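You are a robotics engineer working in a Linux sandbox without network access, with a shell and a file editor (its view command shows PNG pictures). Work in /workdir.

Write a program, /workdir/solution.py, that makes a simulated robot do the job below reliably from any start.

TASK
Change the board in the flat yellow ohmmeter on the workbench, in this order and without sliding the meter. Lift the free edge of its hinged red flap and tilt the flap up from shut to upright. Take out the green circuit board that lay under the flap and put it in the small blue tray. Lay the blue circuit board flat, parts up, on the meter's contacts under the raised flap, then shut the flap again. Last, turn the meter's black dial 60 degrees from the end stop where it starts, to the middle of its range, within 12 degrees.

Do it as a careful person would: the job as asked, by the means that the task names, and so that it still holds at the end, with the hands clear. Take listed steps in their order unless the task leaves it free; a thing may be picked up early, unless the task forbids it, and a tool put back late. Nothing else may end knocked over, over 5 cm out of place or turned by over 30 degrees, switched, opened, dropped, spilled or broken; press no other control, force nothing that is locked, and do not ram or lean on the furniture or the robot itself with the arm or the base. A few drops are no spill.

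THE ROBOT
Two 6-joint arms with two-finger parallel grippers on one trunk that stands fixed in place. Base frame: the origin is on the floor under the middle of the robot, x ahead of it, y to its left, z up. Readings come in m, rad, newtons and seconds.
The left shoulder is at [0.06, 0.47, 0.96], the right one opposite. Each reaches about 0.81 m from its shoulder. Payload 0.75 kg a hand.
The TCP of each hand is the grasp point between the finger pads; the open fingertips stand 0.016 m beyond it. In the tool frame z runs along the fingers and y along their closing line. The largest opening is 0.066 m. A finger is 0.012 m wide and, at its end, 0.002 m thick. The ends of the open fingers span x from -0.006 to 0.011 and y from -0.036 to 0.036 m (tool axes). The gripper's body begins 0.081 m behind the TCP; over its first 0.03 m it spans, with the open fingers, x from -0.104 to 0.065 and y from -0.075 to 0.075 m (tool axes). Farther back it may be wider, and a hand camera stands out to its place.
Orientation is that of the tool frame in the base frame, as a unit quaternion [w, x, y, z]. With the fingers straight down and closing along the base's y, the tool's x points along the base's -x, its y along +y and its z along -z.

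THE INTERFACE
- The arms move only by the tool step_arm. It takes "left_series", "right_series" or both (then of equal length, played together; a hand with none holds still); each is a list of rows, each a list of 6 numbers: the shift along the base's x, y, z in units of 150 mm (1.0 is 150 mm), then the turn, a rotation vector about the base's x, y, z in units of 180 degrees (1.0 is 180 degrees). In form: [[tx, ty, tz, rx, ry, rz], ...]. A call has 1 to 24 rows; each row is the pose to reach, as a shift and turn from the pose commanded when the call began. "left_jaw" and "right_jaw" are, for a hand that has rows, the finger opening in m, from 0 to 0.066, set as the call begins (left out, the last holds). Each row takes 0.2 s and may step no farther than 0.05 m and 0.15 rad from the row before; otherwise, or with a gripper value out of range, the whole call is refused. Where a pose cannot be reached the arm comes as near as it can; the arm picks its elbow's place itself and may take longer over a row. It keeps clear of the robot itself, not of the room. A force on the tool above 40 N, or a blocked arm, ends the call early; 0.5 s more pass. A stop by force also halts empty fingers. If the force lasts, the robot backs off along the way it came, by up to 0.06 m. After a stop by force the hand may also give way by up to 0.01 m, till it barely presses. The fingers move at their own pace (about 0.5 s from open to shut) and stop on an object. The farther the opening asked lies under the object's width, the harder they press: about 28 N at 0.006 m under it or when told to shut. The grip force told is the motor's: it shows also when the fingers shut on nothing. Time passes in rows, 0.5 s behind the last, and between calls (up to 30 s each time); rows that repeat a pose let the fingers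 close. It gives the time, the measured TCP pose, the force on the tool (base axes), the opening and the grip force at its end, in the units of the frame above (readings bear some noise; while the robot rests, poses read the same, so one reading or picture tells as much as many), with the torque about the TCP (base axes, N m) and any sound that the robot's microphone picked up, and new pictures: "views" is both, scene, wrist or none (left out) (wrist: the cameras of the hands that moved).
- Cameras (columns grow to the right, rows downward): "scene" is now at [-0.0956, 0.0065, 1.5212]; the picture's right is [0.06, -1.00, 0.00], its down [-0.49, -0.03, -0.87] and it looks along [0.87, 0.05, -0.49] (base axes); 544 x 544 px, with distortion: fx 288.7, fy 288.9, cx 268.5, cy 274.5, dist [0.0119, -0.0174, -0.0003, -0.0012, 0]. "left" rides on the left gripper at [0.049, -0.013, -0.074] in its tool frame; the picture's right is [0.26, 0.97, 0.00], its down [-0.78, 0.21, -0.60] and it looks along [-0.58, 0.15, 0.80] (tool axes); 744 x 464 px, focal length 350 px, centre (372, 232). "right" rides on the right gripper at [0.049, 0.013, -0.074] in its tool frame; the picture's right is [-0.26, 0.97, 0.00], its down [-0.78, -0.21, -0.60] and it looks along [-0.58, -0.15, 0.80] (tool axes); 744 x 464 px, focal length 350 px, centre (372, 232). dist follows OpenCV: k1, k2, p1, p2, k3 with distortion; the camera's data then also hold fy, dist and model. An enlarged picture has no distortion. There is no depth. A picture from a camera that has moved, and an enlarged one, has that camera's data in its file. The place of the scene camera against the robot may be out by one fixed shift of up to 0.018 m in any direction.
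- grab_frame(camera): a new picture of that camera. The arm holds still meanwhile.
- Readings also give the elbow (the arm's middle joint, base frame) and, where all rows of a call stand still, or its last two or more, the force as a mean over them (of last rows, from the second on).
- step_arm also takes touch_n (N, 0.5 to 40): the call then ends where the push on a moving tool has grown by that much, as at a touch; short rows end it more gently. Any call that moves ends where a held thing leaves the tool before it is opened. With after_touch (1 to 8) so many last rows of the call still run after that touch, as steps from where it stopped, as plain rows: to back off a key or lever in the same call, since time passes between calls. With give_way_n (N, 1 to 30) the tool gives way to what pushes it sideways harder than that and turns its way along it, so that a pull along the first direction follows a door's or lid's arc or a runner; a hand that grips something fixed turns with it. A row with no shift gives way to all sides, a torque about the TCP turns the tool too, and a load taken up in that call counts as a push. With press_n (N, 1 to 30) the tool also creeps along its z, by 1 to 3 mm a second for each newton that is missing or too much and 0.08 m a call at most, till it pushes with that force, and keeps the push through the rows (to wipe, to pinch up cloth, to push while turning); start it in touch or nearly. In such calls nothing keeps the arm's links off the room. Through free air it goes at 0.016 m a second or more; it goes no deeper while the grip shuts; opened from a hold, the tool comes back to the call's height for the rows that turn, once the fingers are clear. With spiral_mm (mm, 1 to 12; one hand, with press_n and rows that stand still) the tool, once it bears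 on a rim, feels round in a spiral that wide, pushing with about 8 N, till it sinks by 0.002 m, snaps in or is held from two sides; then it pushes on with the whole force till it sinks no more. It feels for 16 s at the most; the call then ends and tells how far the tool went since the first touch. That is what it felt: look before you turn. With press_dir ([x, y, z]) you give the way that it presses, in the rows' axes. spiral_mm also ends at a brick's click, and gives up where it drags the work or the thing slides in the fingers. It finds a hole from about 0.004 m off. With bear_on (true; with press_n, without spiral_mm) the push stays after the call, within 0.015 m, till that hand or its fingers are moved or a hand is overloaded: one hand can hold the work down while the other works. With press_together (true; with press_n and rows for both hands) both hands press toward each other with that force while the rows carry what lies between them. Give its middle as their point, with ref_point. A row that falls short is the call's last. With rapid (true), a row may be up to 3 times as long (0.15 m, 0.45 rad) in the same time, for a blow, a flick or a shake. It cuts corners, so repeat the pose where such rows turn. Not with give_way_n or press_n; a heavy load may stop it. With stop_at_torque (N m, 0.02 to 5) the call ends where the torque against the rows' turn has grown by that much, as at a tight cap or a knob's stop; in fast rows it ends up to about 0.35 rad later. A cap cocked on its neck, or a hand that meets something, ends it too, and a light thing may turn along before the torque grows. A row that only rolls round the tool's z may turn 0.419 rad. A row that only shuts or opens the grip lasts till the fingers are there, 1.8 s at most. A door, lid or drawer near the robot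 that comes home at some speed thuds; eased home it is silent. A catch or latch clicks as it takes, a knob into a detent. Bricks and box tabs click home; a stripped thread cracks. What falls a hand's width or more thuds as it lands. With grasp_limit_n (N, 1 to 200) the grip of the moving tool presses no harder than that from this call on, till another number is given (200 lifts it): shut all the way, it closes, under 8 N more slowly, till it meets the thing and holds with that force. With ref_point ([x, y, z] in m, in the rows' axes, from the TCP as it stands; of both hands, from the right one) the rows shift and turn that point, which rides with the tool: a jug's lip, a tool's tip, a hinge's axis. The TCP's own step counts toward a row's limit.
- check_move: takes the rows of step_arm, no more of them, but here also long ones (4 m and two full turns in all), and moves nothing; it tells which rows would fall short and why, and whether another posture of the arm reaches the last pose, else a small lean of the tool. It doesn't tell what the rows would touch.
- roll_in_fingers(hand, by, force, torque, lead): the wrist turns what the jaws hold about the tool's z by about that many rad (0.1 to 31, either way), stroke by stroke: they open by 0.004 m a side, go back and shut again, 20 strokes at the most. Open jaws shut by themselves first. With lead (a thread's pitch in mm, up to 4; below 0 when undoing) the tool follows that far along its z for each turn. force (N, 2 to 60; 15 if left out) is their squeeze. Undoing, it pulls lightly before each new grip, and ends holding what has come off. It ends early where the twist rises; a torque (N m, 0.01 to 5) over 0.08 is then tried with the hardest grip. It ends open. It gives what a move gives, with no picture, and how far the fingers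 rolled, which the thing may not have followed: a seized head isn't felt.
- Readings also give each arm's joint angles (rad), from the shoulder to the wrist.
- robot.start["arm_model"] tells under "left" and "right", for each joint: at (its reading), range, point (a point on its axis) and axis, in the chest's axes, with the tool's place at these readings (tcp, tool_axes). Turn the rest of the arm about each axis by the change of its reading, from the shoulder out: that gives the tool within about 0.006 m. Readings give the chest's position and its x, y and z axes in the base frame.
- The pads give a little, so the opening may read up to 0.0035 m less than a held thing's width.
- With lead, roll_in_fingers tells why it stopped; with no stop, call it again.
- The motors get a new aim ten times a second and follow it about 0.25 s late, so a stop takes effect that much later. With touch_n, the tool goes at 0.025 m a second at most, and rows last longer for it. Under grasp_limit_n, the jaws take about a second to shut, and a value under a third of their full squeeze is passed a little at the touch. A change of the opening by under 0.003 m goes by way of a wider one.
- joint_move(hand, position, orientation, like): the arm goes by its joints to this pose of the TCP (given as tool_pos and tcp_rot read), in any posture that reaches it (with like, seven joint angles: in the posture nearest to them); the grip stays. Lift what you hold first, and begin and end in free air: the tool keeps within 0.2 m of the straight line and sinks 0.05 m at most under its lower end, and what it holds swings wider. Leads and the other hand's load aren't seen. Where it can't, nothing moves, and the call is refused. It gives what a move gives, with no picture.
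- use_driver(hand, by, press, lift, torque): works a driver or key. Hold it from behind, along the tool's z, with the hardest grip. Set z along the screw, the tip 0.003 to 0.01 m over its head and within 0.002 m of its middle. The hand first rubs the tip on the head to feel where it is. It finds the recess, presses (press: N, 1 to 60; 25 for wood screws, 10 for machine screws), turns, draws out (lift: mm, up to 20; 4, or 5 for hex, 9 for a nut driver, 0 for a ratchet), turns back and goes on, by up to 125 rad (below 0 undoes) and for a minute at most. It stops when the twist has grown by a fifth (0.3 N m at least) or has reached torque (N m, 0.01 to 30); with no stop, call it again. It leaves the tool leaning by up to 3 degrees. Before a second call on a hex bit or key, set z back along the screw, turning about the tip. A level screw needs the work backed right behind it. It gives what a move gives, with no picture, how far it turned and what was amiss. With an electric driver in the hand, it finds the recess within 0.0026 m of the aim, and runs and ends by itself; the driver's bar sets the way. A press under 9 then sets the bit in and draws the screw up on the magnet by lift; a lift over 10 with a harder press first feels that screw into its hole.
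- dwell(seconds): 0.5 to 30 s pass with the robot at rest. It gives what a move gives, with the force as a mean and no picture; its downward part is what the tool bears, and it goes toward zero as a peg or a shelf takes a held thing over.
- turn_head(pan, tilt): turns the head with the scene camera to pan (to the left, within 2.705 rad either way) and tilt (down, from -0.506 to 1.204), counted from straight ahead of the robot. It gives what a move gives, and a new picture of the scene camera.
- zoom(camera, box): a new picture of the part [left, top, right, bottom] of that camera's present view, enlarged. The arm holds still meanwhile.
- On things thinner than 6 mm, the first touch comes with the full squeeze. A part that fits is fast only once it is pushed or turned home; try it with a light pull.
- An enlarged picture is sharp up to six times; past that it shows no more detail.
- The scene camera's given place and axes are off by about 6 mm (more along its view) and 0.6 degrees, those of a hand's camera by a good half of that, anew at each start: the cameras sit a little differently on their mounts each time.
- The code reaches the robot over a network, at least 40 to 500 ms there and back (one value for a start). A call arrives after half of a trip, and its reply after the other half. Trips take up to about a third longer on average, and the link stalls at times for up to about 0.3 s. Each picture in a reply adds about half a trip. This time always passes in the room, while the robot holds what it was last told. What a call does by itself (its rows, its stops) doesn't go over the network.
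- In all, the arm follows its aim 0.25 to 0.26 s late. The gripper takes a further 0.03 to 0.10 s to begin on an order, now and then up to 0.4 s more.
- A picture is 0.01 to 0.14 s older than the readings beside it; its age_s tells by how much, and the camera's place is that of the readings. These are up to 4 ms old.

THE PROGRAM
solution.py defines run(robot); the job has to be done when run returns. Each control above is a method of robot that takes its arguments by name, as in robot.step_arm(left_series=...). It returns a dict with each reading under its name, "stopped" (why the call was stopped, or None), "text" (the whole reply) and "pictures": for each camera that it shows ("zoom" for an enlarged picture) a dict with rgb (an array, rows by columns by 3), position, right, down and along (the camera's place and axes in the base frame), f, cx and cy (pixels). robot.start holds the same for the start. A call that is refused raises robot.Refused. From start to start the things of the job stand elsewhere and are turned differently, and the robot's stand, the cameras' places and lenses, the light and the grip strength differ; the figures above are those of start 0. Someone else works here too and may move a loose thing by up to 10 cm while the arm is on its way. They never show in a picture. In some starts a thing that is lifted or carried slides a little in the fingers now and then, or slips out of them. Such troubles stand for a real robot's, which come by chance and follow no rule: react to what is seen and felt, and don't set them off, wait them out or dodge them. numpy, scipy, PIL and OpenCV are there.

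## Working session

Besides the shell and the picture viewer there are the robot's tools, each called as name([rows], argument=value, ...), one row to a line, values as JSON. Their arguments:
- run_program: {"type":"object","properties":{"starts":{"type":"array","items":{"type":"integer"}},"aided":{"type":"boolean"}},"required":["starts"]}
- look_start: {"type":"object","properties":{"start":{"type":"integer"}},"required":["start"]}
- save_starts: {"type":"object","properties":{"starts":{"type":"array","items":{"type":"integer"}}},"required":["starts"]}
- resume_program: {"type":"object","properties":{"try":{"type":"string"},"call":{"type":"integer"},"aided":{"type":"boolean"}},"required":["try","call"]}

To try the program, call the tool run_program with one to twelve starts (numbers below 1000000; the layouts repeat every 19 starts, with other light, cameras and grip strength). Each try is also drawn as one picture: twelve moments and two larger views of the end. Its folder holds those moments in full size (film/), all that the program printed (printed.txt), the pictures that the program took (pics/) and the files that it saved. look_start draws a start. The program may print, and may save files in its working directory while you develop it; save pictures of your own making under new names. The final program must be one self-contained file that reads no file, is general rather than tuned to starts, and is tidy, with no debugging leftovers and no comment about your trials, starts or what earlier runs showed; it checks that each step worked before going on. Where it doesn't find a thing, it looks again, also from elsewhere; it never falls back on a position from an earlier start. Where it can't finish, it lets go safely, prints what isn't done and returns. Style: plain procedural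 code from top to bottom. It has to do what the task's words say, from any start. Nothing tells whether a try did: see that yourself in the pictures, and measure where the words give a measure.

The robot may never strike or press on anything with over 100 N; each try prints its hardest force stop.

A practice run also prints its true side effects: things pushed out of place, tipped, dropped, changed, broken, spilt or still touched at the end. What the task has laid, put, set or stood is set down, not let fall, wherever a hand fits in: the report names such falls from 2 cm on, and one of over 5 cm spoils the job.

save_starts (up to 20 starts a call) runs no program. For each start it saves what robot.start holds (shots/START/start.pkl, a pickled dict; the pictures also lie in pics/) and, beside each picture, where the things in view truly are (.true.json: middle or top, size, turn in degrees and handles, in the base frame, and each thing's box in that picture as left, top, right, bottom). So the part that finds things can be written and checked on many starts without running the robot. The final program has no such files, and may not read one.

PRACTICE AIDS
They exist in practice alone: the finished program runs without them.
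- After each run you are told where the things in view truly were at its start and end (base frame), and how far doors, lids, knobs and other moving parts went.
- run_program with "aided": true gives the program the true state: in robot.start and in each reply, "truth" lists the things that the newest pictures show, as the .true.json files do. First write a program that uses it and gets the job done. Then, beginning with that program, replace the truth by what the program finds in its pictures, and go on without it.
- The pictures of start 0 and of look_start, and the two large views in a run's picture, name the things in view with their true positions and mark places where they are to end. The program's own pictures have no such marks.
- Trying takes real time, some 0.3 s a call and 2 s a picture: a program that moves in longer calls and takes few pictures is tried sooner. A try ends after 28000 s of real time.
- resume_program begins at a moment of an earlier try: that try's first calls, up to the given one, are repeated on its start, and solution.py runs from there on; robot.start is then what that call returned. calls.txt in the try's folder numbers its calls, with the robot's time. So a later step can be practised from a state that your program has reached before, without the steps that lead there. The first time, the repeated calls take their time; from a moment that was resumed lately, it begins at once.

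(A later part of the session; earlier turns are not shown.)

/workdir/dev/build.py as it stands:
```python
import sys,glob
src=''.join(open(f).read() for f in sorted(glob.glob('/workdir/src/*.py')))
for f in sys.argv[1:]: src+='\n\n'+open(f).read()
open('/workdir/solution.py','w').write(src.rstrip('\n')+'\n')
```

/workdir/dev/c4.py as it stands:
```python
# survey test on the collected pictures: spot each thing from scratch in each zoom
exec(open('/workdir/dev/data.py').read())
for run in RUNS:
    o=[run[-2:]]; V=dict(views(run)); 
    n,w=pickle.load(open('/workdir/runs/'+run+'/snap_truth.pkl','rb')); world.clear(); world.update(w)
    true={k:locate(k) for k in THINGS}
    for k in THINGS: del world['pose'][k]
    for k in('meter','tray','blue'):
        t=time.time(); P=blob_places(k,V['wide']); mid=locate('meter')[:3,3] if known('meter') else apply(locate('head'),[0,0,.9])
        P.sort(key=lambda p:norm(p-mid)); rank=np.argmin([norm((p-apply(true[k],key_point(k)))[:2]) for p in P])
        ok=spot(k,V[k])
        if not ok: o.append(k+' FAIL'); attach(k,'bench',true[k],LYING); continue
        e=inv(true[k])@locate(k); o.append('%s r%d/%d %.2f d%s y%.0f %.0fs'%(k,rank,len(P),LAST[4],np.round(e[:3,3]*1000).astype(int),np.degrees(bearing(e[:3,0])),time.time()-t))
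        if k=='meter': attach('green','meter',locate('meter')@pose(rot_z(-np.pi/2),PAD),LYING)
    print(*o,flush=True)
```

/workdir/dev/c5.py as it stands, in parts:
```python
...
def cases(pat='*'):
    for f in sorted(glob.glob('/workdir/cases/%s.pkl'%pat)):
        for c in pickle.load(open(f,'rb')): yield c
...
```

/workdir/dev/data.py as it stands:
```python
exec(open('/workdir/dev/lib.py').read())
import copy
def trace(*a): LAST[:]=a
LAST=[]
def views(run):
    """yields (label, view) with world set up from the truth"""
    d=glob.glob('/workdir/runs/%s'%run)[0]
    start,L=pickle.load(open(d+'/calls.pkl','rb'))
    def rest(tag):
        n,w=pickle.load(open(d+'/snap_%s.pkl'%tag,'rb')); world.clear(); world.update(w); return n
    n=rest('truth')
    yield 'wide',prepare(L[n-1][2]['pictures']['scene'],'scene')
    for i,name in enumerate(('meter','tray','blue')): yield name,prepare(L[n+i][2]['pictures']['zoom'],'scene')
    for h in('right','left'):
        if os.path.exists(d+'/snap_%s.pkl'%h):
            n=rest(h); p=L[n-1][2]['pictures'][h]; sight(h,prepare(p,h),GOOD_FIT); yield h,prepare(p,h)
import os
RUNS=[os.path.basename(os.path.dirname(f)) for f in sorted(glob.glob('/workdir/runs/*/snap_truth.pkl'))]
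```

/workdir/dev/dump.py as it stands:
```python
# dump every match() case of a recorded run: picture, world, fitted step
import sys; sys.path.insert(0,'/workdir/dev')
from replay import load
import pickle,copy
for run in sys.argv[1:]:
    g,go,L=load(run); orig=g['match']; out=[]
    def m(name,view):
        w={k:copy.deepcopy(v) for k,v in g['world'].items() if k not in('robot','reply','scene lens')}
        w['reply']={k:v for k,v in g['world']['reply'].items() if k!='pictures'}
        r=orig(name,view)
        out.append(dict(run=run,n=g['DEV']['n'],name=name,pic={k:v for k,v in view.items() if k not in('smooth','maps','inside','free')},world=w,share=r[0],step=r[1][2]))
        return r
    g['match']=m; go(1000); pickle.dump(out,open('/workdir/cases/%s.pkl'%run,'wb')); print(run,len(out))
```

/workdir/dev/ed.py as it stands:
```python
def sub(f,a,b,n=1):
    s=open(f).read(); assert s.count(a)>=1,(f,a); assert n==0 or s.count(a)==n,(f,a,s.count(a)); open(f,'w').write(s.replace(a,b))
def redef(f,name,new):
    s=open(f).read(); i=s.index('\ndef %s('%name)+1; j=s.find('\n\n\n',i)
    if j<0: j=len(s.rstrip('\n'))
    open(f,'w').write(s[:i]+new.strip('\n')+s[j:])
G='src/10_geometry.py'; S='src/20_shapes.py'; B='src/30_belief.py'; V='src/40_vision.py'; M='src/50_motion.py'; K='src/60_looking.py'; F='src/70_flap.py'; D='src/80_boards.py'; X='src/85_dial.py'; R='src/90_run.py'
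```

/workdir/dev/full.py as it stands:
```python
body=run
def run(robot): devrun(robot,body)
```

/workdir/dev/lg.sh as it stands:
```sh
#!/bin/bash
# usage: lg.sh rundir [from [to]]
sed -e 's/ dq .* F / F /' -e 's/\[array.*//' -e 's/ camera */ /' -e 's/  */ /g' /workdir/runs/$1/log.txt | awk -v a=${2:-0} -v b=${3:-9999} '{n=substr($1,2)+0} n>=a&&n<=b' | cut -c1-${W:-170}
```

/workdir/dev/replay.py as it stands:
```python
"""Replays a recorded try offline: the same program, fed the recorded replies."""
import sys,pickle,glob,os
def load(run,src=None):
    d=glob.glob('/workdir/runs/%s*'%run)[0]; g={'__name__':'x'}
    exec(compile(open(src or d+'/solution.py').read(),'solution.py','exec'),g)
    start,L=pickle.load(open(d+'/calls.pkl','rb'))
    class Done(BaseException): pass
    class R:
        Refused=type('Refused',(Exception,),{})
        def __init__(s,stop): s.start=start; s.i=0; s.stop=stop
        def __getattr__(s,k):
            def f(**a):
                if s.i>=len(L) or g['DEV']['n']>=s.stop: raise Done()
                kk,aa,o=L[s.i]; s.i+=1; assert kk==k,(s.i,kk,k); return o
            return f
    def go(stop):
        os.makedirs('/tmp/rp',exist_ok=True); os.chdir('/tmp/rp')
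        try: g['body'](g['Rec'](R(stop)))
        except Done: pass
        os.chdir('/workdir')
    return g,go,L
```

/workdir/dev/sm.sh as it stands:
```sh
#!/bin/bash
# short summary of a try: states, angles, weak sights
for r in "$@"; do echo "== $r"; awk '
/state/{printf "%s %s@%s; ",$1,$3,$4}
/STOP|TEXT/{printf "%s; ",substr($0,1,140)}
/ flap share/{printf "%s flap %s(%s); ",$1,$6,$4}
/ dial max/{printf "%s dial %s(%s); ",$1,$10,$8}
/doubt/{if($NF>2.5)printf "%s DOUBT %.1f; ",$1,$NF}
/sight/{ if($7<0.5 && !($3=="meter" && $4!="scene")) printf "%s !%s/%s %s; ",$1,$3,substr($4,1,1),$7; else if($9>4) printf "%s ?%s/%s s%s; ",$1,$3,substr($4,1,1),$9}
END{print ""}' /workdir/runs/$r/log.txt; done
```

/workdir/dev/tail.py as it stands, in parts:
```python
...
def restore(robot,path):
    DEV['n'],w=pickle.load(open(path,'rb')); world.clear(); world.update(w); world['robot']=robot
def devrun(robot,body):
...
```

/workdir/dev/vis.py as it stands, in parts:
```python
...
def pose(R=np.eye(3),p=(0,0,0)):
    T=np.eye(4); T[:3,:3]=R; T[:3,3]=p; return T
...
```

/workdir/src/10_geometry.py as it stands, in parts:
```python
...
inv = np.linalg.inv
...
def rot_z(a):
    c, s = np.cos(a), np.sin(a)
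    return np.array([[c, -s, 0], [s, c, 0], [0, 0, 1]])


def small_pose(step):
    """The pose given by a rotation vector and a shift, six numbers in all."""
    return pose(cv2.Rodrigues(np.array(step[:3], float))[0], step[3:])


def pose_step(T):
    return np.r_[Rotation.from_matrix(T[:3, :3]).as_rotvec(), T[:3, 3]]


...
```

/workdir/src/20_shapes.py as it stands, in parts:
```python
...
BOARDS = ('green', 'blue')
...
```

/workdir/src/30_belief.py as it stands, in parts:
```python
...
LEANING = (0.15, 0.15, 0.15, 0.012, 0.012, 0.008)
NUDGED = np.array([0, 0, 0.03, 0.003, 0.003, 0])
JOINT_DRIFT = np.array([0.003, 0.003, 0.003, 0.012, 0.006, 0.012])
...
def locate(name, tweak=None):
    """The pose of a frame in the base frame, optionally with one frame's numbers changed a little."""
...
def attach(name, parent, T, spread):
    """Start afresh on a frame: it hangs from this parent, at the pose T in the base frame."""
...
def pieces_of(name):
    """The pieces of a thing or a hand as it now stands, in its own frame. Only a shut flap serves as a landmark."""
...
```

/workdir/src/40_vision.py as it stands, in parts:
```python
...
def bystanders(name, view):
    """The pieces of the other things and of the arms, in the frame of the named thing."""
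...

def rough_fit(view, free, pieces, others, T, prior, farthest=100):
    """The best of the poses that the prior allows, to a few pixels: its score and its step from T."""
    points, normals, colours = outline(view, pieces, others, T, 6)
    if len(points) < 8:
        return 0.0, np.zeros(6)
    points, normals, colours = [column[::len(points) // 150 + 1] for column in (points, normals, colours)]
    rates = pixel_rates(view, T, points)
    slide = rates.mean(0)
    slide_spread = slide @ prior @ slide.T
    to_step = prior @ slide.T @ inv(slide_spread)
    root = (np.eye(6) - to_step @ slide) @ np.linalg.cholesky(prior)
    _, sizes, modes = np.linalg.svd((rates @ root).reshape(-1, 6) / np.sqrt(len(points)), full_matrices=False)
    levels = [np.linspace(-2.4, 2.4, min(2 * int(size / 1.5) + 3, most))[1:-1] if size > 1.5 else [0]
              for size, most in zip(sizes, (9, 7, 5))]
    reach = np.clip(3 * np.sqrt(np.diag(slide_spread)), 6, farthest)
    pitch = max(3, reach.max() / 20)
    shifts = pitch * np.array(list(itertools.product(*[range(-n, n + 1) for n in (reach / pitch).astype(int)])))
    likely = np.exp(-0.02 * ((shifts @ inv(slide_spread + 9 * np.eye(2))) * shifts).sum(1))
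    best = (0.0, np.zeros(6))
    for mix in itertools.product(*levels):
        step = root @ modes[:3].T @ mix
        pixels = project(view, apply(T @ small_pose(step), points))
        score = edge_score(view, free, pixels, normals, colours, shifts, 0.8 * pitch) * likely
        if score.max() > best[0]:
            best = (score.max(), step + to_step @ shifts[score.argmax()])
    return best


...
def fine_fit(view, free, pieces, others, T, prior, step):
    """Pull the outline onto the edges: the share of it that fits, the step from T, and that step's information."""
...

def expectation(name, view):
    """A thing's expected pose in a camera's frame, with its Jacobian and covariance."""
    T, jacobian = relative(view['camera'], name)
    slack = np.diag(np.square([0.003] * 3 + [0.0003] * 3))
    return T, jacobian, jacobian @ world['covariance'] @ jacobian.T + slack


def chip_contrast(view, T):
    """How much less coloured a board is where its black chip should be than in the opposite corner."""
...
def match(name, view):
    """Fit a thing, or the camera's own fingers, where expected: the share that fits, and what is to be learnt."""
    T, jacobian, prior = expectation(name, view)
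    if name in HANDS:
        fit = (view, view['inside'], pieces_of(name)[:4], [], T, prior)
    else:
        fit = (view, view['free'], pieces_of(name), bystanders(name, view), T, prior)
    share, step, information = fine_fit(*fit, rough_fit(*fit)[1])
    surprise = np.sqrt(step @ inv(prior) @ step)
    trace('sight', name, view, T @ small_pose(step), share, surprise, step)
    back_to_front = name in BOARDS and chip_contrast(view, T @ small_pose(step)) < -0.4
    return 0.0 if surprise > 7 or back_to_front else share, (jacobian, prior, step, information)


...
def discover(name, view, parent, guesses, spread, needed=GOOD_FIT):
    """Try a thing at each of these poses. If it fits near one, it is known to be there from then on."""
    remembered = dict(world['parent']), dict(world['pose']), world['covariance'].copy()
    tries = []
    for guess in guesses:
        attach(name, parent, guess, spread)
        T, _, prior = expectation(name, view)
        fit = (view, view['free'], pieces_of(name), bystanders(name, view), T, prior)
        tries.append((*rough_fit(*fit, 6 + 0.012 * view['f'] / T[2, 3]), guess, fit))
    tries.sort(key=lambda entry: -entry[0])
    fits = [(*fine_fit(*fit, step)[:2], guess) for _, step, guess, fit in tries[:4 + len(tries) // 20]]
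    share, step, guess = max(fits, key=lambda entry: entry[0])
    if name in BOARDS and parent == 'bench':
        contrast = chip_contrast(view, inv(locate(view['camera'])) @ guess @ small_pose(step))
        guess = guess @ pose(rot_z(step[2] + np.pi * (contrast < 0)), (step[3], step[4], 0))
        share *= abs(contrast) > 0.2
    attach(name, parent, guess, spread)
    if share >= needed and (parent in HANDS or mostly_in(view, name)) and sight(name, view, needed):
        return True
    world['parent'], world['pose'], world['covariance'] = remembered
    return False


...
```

```bash
cd /workdir; cat > /tmp/e.py <<'EOF'
exec(open('dev/ed.py').read())
sub(V,"prior, farthest=100):","prior, farthest=140):")
sub(V,"""def expectation(name""",'''def full_fit(view, free, pieces, others, T, prior):
    """Fit roughly, then finely. Round a poor fit the search goes on for as long as that improves it."""
    scene = (view, free, pieces, others)
    best = fine_fit(*scene, T, prior, rough_fit(*scene, T, prior)[1])
    for _ in range(4):
        if not 0 < best[0] < 0.75:
            break
        onward = rough_fit(*scene, T @ small_pose(best[1]), prior / 2, 20)[1]
        again = fine_fit(*scene, T, prior, pose_step(small_pose(best[1]) @ small_pose(onward)))
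        if again[0] < best[0] + 0.02:
            break
        best = again
    return best


def expectation(name''')
sub(V,"""        fit = (view, view['inside'], pieces_of(name)[:4], [], T, prior)
    else:
        fit = (view, view['free'], pieces_of(name), bystanders(name, view), T, prior)
    share, step, information = fine_fit(*fit, rough_fit(*fit)[1])
""","""        share, step, information = full_fit(view, view['inside'], pieces_of(name)[:4], [], T, prior)
    else:
        share, step, information = full_fit(view, view['free'], pieces_of(name), bystanders(name, view), T, prior)
""")
sub(V,"""    if name in BOARDS and parent == 'bench':
        contrast = chip_contrast(view, inv(locate(view['camera'])) @ guess @ small_pose(step))
        guess = guess @ pose(rot_z(step[2] + np.pi * (contrast < 0)), (step[3], step[4], 0))
        share *= abs(contrast) > 0.2
    attach(name, parent, guess, spread)
""","""    if parent == 'bench':
        contrast = chip_contrast(view, inv(locate(view['camera'])) @ guess @ small_pose(step)) if name in BOARDS else 1
        guess = guess @ pose(rot_z(step[2] + np.pi * (contrast < 0)), (step[3], step[4], 0))
        share *= abs(contrast) > 0.2
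        spread = spread + ANYWHERE
    attach(name, parent, guess, spread)
""")
sub(B,"NUDGED = np.array","ANYWHERE = np.array([0, 0, 0, 0.08, 0.08, 0])\nNUDGED = np.array")
EOF
python3 /tmp/e.py; sed -n '/^def discover/,/^def support_level/p' src/40_vision.py; python3 dev/c4.py
```

```text
def discover(name, view, parent, guesses, spread, needed=GOOD_FIT):
    """Try a thing at each of these poses. If it fits near one, it is known to be there from then on."""
    remembered = dict(world['parent']), dict(world['pose']), world['covariance'].copy()
    tries = []
    for guess in guesses:
        attach(name, parent, guess, spread)
        T, _, prior = expectation(name, view)
        fit = (view, view['free'], pieces_of(name), bystanders(name, view), T, prior)
        tries.append((*rough_fit(*fit, 6 + 0.012 * view['f'] / T[2, 3]), guess, fit))
    tries.sort(key=lambda entry: -entry[0])
    fits = [(*fine_fit(*fit, step)[:2], guess) for _, step, guess, fit in tries[:4 + len(tries) // 20]]
    share, step, guess = max(fits, key=lambda entry: entry[0])
    if parent == 'bench':
        contrast = chip_contrast(view, inv(locate(view['camera'])) @ guess @ small_pose(step)) if name in BOARDS else 1
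        guess = guess @ pose(rot_z(step[2] + np.pi * (contrast < 0)), (step[3], step[4], 0))
        share *= abs(contrast) > 0.2
        spread = spread + ANYWHERE
    attach(name, parent, guess, spread)
    if share >= needed and (parent in HANDS or mostly_in(view, name)) and sight(name, view, needed):
        return True
    world['parent'], world['pose'], world['covariance'] = remembered
    return False


def support_level(place):Traceback (most recent call last):
  File "/workdir/dev/c4.py", line 11, in <module>
    ok=spot(k,V[k])
  File "/workdir/src/40_vision.py", line 354, in spot
    if discover(name, view, 'bench', guesses, LEANING if leaning else PROPPED if raised else LYING):
       ~~~~~~~~^^^^^^^^^^^^^^^^^^^^^^^^^^^^^^^^^^^^^^^^^^^^^^^^^^^^^^^^^^^^^^^^^^^^^^^^^^^^^^^^^^^^
  File "/workdir/src/40_vision.py", line 279, in discover
    fit = (view, view['free'], pieces_of(name), bystanders(name, view), T, prior)
                               ~~~~~~~~~^^^^^^
  File "/workdir/src/30_belief.py", line 134, in pieces_of
    return SHAPES['meter'] + [piece if world['flap shut'] else {**piece, 'colour': None} for piece in flap]
                                       ~~~~~^^^^^^^^^^^^^
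KeyError: 'flap shut'
```

```bash
cd /workdir; sed -i "s/world.clear(); world.update(w)/world.clear(); world.update(w); world['flap shut']=True/" dev/c4.py dev/data.py; python3 dev/c4.py; python3 dev/build.py dev/tail.py dev/full.py
```

```text
40 meter r0/6 0.83 d[  8  -6 -10] y0 2s tray r1/2 0.85 d[  5   7 -12] y180 0s blue r0/1 0.86 d[ -8   6 -11] y-0 1s
41 meter r0/7 0.85 d[-2 -6 -1] y-0 2s tray r1/2 0.89 d[ 2 16 -2] y1 0s blue r0/1 0.78 d[ -4 -11  -1] y0 1s
42 meter r0/4 0.87 d[-15  -5   0] y-0 2s tray r1/2 0.61 d[20 11 -2] y180 0s blue r0/1 0.84 d[  8 -18  -2] y0 1s
43 meter r0/4 0.83 d[ 2 10  3] y0 2s tray r1/2 0.81 d[-12   4   2] y180 0s blue r0/1 0.84 d[ -4 -11   2] y0 1s
44 meter r0/4 0.80 d[-1 -6 -2] y0 2s tray r1/2 0.91 d[-16   1  -4] y0 0s blue r0/1 0.87 d[-11  -2  -4] y0 1s
45 meter r0/6 0.82 d[  1 -10  -9] y0 2s tray r1/2 0.74 d[-10   2 -10] y1 0s blue r0/1 0.86 d[-6 11 -7] y0 1s
47 meter r0/5 0.87 d[ -2 -17  -8] y-1 2s tray r1/2 0.80 d[ 5 16 -9] y180 0s blue r0/1 0.80 d[ 11 -13  -9] y-1 1s
48 meter r0/5 0.86 d[ 5 -4 -5] y0 2s tray r0/2 0.77 d[ 3  2 -6] y180 0s blue r0/1 0.83 d[ 6  4 -5] y0 1s
49 meter r0/6 0.88 d[ 0  2 -6] y-0 2s tray r1/2 0.81 d[-9  4 -5] y1 0s blue r0/1 0.85 d[ 2 -4 -4] y0 1s
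50 meter r0/5 0.80 d[-5  3  1] y-0 2s tray r1/2 0.76 d[ 7 -2  0] y179 0s blue r0/1 0.85 d[-4 -8  0] y-0 1s
```

run_program(starts=[92,88,96,113,95])

```text
start 92: the program ran to its end; ended at 264 s after 119 calls; force stops 0; side effects: none; picture: runs/020_start92/film.png
truly, at the start (base frame, m): ohmmeter clamp middle [0.6, -0.143, 0.871], turned to -0.0 degrees (shut 0.0, open 100.0); circuit board middle [0.608, -0.143, 0.84], turned 90.0 degrees; parts tray middle [0.615, 0.086, 0.812], turned 20.0 degrees; circuit board middle [0.68, -0.289, 0.806], turned 170.0 degrees; ohmmeter range dial middle [0.586, -0.048, 0.846], turned to -0.0 degrees (shut 0.0, open 120.0)
truly, at the end (base frame, m): ohmmeter clamp middle [0.6, -0.141, 0.871], turned to -0.0 degrees (shut 0.0, open 100.0); circuit board middle [0.618, 0.079, 0.81], turned 110.0 degrees; parts tray middle [0.615, 0.086, 0.812], turned 20.0 degrees; circuit board middle [0.607, -0.142, 0.84], turned -90.0 degrees; ohmmeter contacts top [0.608, -0.141, 0.834], turned -90.0 degrees; ohmmeter range dial middle [0.586, -0.046, 0.846], turned to 60.0 degrees (shut 0.0, open 120.0)
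truly, parts that move: ohmmeter clamp turns from 0 (shut) to 100 (open) degrees: -0 at the start, -0 to 93.1 on the way, -0 at the end; ohmmeter range dial turns from 0 (shut) to 120 (open) degrees: -0 at the start, -0 to 60 on the way, 60 at the end; pillar drill chuck guard turns from 0 (shut) to 120 (open) degrees: 0 at the start, 0 to 0 on the way, 0 at the end; pillar drill chuck turns from 0 (shut) to 360 (open) degrees: 0 at the start, 0 to 0 on the way, 0 at the end; pillar drill quill slides from 0 (shut) to 60 (open) mm: -0 at the start, -0 to -0 on the way, -0 at the end; disc sander switch turns from 0 (shut) to 50 (open) degrees: -0 at the start, -0 to -0 on the way, -0 at the end; workshop bench second drawer slides from 0 (shut) to 330 (open) mm: 0 at the start, 0 to 0 on the way, 0 at the end; pillar drill feed lever turns from 0 (shut) to 90 (open) degrees: -0 at the start, -0 to -0 on the way, -0 at the end
The board is changed and the dial is set.
calls 119 cpu 42

start 88: the program ran to its end; ended at 321 s after 135 calls; force stops 0; side effects: none; picture: runs/020_start88/film.png
truly, at the start (base frame, m): ohmmeter clamp middle [0.627, -0.16, 0.871], turned to -0.0 degrees (shut 0.0, open 100.0); circuit board middle [0.635, -0.16, 0.84], turned 90.0 degrees; parts tray middle [0.612, 0.22, 0.812], turned -177.0 degrees; circuit board middle [0.696, -0.276, 0.806], turned 103.0 degrees; ohmmeter range dial middle [0.613, -0.065, 0.846], turned to -0.0 degrees (shut 0.0, open 120.0)
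truly, at the end (base frame, m): ohmmeter clamp middle [0.627, -0.16, 0.871], turned to -0.0 degrees (shut 0.0, open 100.0); circuit board middle [0.613, 0.214, 0.81], turned 93.0 degrees; parts tray middle [0.611, 0.222, 0.812], turned -178.0 degrees; circuit board middle [0.635, -0.161, 0.84], turned 90.0 degrees; ohmmeter contacts top [0.636, -0.16, 0.834], turned -90.0 degrees; ohmmeter range dial middle [0.614, -0.065, 0.846], turned to 64.7 degrees (shut 0.0, open 120.0); hand brush middle [0.615, -0.68, 0.839], turned 93.0 degrees
truly, parts that move: ohmmeter clamp turns from 0 (shut) to 100 (open) degrees: -0 at the start, -0 to 91.9 on the way, -0 at the end; ohmmeter range dial turns from 0 (shut) to 120 (open) degrees: -0 at the start, -0 to 64.7 on the way, 64.7 at the end; pillar drill chuck guard turns from 0 (shut) to 120 (open) degrees: 0 at the start, 0 to 0 on the way, 0 at the end; pillar drill switch turns from 0 (shut) to 50 (open) degrees: -0 at the start, -0 to -0 on the way, -0 at the end; pillar drill chuck turns from 0 (shut) to 360 (open) degrees: 0 at the start, 0 to 0 on the way, 0 at the end; pillar drill quill slides from 0 (shut) to 60 (open) mm: -0 at the start, -0 to -0 on the way, -0 at the end; pillar drill feed lever turns from 0 (shut) to 90 (open) degrees: -0 at the start, -0 to -0 on the way, -0 at the end; soldering station temperature dial turns from 0 (shut) to 180 (open) degrees: 0 at the start, 0 to 0 on the way, 0 at the end
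The board is changed and the dial is set.
calls 135 cpu 44

start 96: the program ran to its end; ended at 228 s after 105 calls; force stops 0; side effects: none; picture: runs/020_start96/film.png
truly, at the start (base frame, m): ohmmeter clamp middle [0.402, 0.518, 0.871], turned to -0.0 degrees (shut 0.0, open 100.0); circuit board middle [0.407, 0.523, 0.84], turned 135.0 degrees; parts tray middle [0.183, 0.733, 0.812], turned 48.0 degrees; circuit board middle [0.579, 0.518, 0.806], turned -72.0 degrees; ohmmeter contacts top [0.407, 0.523, 0.834], turned -45.0 degrees; ohmmeter range dial middle [0.325, 0.575, 0.846], turned to -0.0 degrees (shut 0.0, open 120.0); ohmmeter middle [0.372, 0.559, 0.833], turned -45.0 degrees; battery middle [0.515, 0.39, 0.807], turned -135.0 degrees; pillar drill chuck guard middle [0.495, 0.744, 0.966], turned to 0.0 degrees (shut 0.0, open 120.0); pillar drill feed lever middle [0.57, 0.749, 1.15], turned to -0.0 degrees (shut 0.0, open 90.0); pillar drill quill middle [0.523, 0.778, 1.038], slid to -0.0 (shut 0.0, open 0.06); pillar drill chuck middle [0.523, 0.778, 0.957], turned to 0.0 degrees (shut 0.0, open 360.0)
truly, at the end (base frame, m): ohmmeter clamp middle [0.401, 0.518, 0.871], turned to -0.0 degrees (shut 0.0, open 100.0); circuit board middle [0.185, 0.733, 0.81], turned 41.0 degrees; parts tray middle [0.183, 0.733, 0.812], turned 48.0 degrees; circuit board middle [0.405, 0.523, 0.84], turned -45.0 degrees; ohmmeter range dial middle [0.325, 0.576, 0.846], turned to 59.1 degrees (shut 0.0, open 120.0); ohmmeter middle [0.372, 0.559, 0.833], turned -45.0 degrees; battery middle [0.515, 0.39, 0.807], turned -135.0 degrees
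truly, parts that move: ohmmeter clamp turns from 0 (shut) to 100 (open) degrees: -0 at the start, -0 to 94.3 on the way, -0 at the end; ohmmeter range dial turns from 0 (shut) to 120 (open) degrees: -0 at the start, -0 to 59.1 on the way, 59.1 at the end; pillar drill chuck guard turns from 0 (shut) to 120 (open) degrees: 0 at the start, 0 to 0 on the way, 0 at the end; pillar drill feed lever turns from 0 (shut) to 90 (open) degrees: -0 at the start, -0 to -0 on the way, -0 at the end; pillar drill quill slides from 0 (shut) to 60 (open) mm: -0 at the start, -0 to -0 on the way, -0 at the end; pillar drill chuck turns from 0 (shut) to 360 (open) degrees: 0 at the start, 0 to 0 on the way, 0 at the end; workshop bench second drawer slides from 0 (shut) to 330 (open) mm: 0 at the start, 0 to 0 on the way, 0 at the end; disc sander disc turns from 0 (shut) to 360 (open) degrees: -0 at the start, -0 to -0 on the way, -0 at the end
The board is changed and the dial is set.
calls 105 cpu 43

start 113: the program ran to its end; ended at 283 s after 139 calls; force stops 0; side effects: none; picture: runs/020_start113/film.png
truly, at the start (base frame, m): ohmmeter clamp middle [0.66, -0.16, 0.871], turned to -0.0 degrees (shut 0.0, open 100.0); circuit board middle [0.668, -0.16, 0.84], turned 90.0 degrees; parts tray middle [0.685, 0.185, 0.812], turned 25.0 degrees; circuit board middle [0.642, -0.261, 0.806], turned 103.0 degrees; ohmmeter range dial middle [0.646, -0.065, 0.846], turned to -0.0 degrees (shut 0.0, open 120.0); ohmmeter middle [0.668, -0.11, 0.833], turned -90.0 degrees
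truly, at the end (base frame, m): ohmmeter clamp middle [0.658, -0.16, 0.871], turned to -0.0 degrees (shut 0.0, open 100.0); circuit board middle [0.686, 0.183, 0.81], turned 114.0 degrees; parts tray middle [0.685, 0.186, 0.812], turned 25.0 degrees; circuit board middle [0.662, -0.158, 0.84], turned 90.0 degrees; ohmmeter range dial middle [0.643, -0.065, 0.846], turned to 60.0 degrees (shut 0.0, open 120.0); hand brush middle [0.615, -0.68, 0.839], turned 93.0 degrees
truly, parts that move: ohmmeter clamp turns from 0 (shut) to 100 (open) degrees: -0 at the start, -0 to 92.9 on the way, -0 at the end; ohmmeter range dial turns from 0 (shut) to 120 (open) degrees: -0 at the start, -0 to 60 on the way, 60 at the end; pillar drill chuck guard turns from 0 (shut) to 120 (open) degrees: 0 at the start, 0 to 0 on the way, 0 at the end; pillar drill chuck turns from 0 (shut) to 360 (open) degrees: 0 at the start, 0 to 0 on the way, 0 at the end; pillar drill quill slides from 0 (shut) to 60 (open) mm: -0 at the start, -0 to -0 on the way, -0 at the end; pillar drill feed lever turns from 0 (shut) to 90 (open) degrees: -0 at the start, -0 to -0 on the way, -0 at the end; soldering station temperature dial turns from 0 (shut) to 180 (open) degrees: 0 at the start, 0 to 0 on the way, 0 at the end; workshop bench third drawer slides from 0 (shut) to 330 (open) mm: 0 at the start, 0 to 0 on the way, 0 at the end
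The board is changed and the dial is set.
calls 139 cpu 39

start 95: the program ran to its end; ended at 336 s after 114 calls; force stops 0; side effects: none; picture: runs/020_start95/film.png
truly, at the start (base frame, m): ohmmeter clamp middle [0.6, -0.088, 0.871], turned to -0.0 degrees (shut 0.0, open 100.0); circuit board middle [0.608, -0.088, 0.84], turned 90.0 degrees; parts tray middle [0.661, 0.14, 0.812], turned -165.0 degrees; circuit board middle [0.69, -0.218, 0.806], turned 134.0 degrees; ohmmeter contacts top [0.608, -0.088, 0.834], turned -90.0 degrees; ohmmeter range dial middle [0.586, 0.007, 0.846], turned to -0.0 degrees (shut 0.0, open 120.0); hand brush middle [0.615, -0.58, 0.839], turned 93.0 degrees; ohmmeter middle [0.608, -0.038, 0.833], turned -90.0 degrees
truly, at the end (base frame, m): ohmmeter clamp middle [0.599, -0.087, 0.871], turned to -0.0 degrees (shut 0.0, open 100.0); circuit board middle [0.657, 0.132, 0.81], turned 106.0 degrees; parts tray middle [0.659, 0.141, 0.812], turned -165.0 degrees; circuit board middle [0.607, -0.085, 0.84], turned 91.0 degrees; ohmmeter contacts top [0.607, -0.087, 0.834], turned -90.0 degrees; ohmmeter range dial middle [0.586, 0.009, 0.846], turned to 59.9 degrees (shut 0.0, open 120.0); hand brush middle [0.615, -0.58, 0.839], turned 93.0 degrees
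truly, parts that move: ohmmeter clamp turns from 0 (shut) to 100 (open) degrees: -0 at the start, -0 to 94.8 on the way, -0 at the end; ohmmeter range dial turns from 0 (shut) to 120 (open) degrees: -0 at the start, -0 to 59.9 on the way, 59.9 at the end; pillar drill chuck guard turns from 0 (shut) to 120 (open) degrees: 0 at the start, 0 to 0 on the way, 0 at the end; pillar drill chuck turns from 0 (shut) to 360 (open) degrees: 0 at the start, 0 to 0 on the way, 0 at the end; pillar drill quill slides from 0 (shut) to 60 (open) mm: -0 at the start, -0 to -0 on the way, -0 at the end; pillar drill feed lever turns from 0 (shut) to 90 (open) degrees: -0 at the start, -0 to -0 on the way, -0 at the end; workshop bench third drawer slides from 0 (shut) to 330 (open) mm: 0 at the start, 0 to 0 on the way, 0 at the end; soldering station temperature dial turns from 0 (shut) to 180 (open) degrees: 0 at the start, 0 to 0 on the way, 0 at the end
The board is changed and the dial is set.
calls 114 cpu 138
```

```bash
cd /workdir
cp -r src /workdir/src_020; dev/sm.sh 020_start92 020_start88 020_start96 020_start113 020_start95; W=110 dev/lg.sh 019_start89 91 119 | grep -v "doubt\|right right"
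```

```text
== 020_start92
[16] flap 0.0(0.77); [27] flap 93.5(0.85); [27] green@meter; [35] green@right; [47] green@left; [57] blue@bench; [65] blue@right; [76] flap 94.0(0.84); [88] flap 0.0(0.83); [89] dial 59.6(1.00); [100] dial 106.7(0.16); [103] dial 30.8(1.00); [113] dial 1.8(1.00); [115] flap 0.0(0.85); [116] dial 0.5(1.00); 
== 020_start88
[16] flap -1.0(0.74); [27] flap 88.0(0.84); [27] green@meter; [35] green@right; [47] green@left; [56] blue@bench; [64] blue@right; [74] flap 86.5(0.39); [76] flap 88.0(0.84); [87] flap -1.0(0.76); [88] dial 70.3(1.00); [99] dial -7.8(0.97); [102] dial 41.9(1.00); [113] !meter/s 0.00; [113] !meter/s 0.00; [113] !meter/s 0.00; [116] dial 21.4(1.00); [127] dial -23.5(0.88); [130] dial -5.5(1.00); [131] flap -1.0(0.79); [132] dial -5.4(1.00); 
== 020_start96
[25] flap 0.0(0.83); [36] flap 93.0(0.81); [36] green@meter; [44] green@left; [54] blue@bench; [63] blue@left; [73] flap 104.0(0.00); [75] flap 90.0(0.79); [86] flap 0.5(0.78); [87] dial 58.7(1.00); [98] dial 1.2(1.00); [101] flap 0.0(0.82); [102] dial 1.8(1.00); 
== 020_start113
[17] flap 0.5(0.81); [28] flap 93.5(0.86); [28] green@meter; [36] green@right; [48] green@left; [52] ?meter/l s4.5; [57] blue@bench; [67] blue@right; [77] flap 95.0(0.84); [91] flap 0.5(0.80); [92] dial 59.1(1.00); [103] dial 68.2(0.23); [106] dial 39.8(1.00); [117] dial -18.6(0.75); [120] dial 21.6(1.00); [131] dial -31.2(0.70); [134] dial 0.9(1.00); [135] flap 0.5(0.80); [136] dial 0.3(1.00); 
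== 020_start95
[16] flap 0.5(0.82); [27] flap 96.0(0.87); [27] green@meter; [37] green@right; [40] !green/r 0.45; [42] !green/r 0.44; [52] green@left; [61] blue@bench; [69] blue@right; [80] flap 97.0(0.55); [92] flap 0.5(0.83); [93] dial 59.8(1.00); [108] dial 2.3(1.00); [110] flap 0.0(0.87); [111] dial 1.0(1.00); 
[91] sight meter scene share 0.84 surprise 0.2 [ 0.4 0.4 0.1 -0. 0. 0. ]
[91] dial max 202 med 61 conc 1.00 angle 60.5
[93] move right at [569.5 -84.2 886.3] miss [-0.5 -1.2 -1.2] F [-9.9, -9.9, 5.6] open 0.0658
[94] sight meter right share 0.84 surprise 0.7 [-2.4 -3.2 -8.9 0.8 -1.7 1.1]
[95] move right at [592.9 -73.9 869.8] miss [0.4 0.9 0.3] F [-13.0, -11.8, 3.3] open 0.0441
[96] sight meter right share 0.73 surprise 0.8 [-1.8 -2.8 2. 0.3 0.1 -0.2]
[97] move right at [607.8 -68.7 856.7] miss [ 0.3 0.6 -0.6] F [-12.6, -11.5, 5.5] open 0.0441
[99] move right at [607. -66.4 856.2] miss [-0.3 1. -1.1] F [-16.8, -20.8, 3.1] open 0.0269
[101] move right at [567.2 -60.3 887. ] miss [-1.8 0.5 -0.5] F [18.2, 20.5, -5.0] open 0.0438
[102] sight meter scene share 0.81 surprise 1.3 [ 0.4 -0.3 9.6 -1. 0.1 -0.2]
[102] dial max 56 med 15 conc 0.93 angle 169.1
[104] move right at [ 275. -529. 1117.9] miss [-1.5 1.3 1.4] F [-1.6, -0.9, 4.7] open 0.0663
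[105] sight meter scene share 0.83 surprise 0.4 [-0. 0.4 1.4 -0.2 -0. -0. ]
[105] dial max 212 med 62 conc 1.00 angle 30.8
[107] move right at [569.8 -82.9 884.4] miss [ 1.1 0.5 -3.1] F [-10.8, -10.1, 4.9] open 0.0663
[108] sight meter right share 0.81 surprise 0.2 [ 2. 1.2 -3.7 -0.3 -0.7 0.1]
[109] move right at [589.7 -75.2 869.1] miss [-1.3 -0.1 -0.3] F [-12.5, -10.8, 4.2] open 0.0438
[110] sight meter right share 0.73 surprise 1.2 [-2.1 -1.5 2.7 -0.2 0.5 -0.5]
[111] move right at [606.2 -69.1 856.5] miss [ 0.2 0.4 -0.8] F [-13.7, -10.8, 4.7] open 0.0438
[113] move right at [604.3 -67.6 856. ] miss [-1.5 0. -1.2] F [-16.5, -20.5, 1.6] open 0.0274
[115] move right at [565.5 -60.7 887.3] miss [-0.1 0. 0.4] F [17.2, 21.4, -4.8] open 0.0438
[116] sight meter scene share 0.83 surprise 2.5 [ 0.8 0.2 16.2 -2. -0.3 -0.2]
[116] dial max 35 med 10 conc 0.88 angle 68.4
[118] move right at [ 274. -530.7 1118.6] miss [-2.5 -0.4 2. ] F [-0.6, 1.7, 5.6] open 0.066
[119] sight meter scene share 0.87 surprise 0.9 [-0.5 0.4 3.6 -0.4 -0.1 -0.1]
[119] dial max 211 med 62 conc 1.00 angle -2.3
[119] meter@bench [ 629 -113 802] y1 t0 tray@bench [608 115 802] y172 t0 green@tray [614 113 805] y-6 t0 blue@
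[119] SNAP step5
```

```bash
cd /workdir; ls; ls src dev; wc -l src/*.py; ls runs | tail -20
```

```text
cases
dev
o012_tray_s.jpg
pics
runs
shots
solution.py
src
src_020
start0
dev:
base0.py
base1.py
build.py
c1.py
c2.py
c3.py
c4.py
c5.py
c6.py
c7.py
collect.py
d64.py
d65.py
d88.py
data.py
dump.py
e1.py
e2.py
e3.py
ed.py
f1.py
f2.py
fit0.pkl
fit1.pkl
full.py
hyst.py
kin.py
layouts.py
lg.sh
lib.py
model.py
mont.py
p1.py
p2.py
p3.py
p4.py
p5.py
p6.py
plot.py
replay.py
sm.sh
t1.py
t2.py
t3.py
t4.py
t5.py
t6.py
t7.py
tail.py
tr.py
u1.py
u2.py
u3.py
v1.py
vis.py

src:
10_geometry.py
20_shapes.py
30_belief.py
40_vision.py
50_motion.py
60_looking.py
70_flap.py
80_boards.py
85_dial.py
90_run.py
  126 src/10_geometry.py
  110 src/20_shapes.py
  136 src/30_belief.py
  362 src/40_vision.py
  312 src/50_motion.py
  173 src/60_looking.py
   75 src/70_flap.py
  291 src/80_boards.py
   54 src/85_dial.py
   69 src/90_run.py
 1708 total
016_start64
016_start65
016_start66
016_start67
017_start69
017_start70
017_start71
017_start73
017_start74
018_start88
019_start64
019_start89
019_start90
019_start92
019_start93
020_start113
020_start88
020_start92
020_start95
020_start96
```

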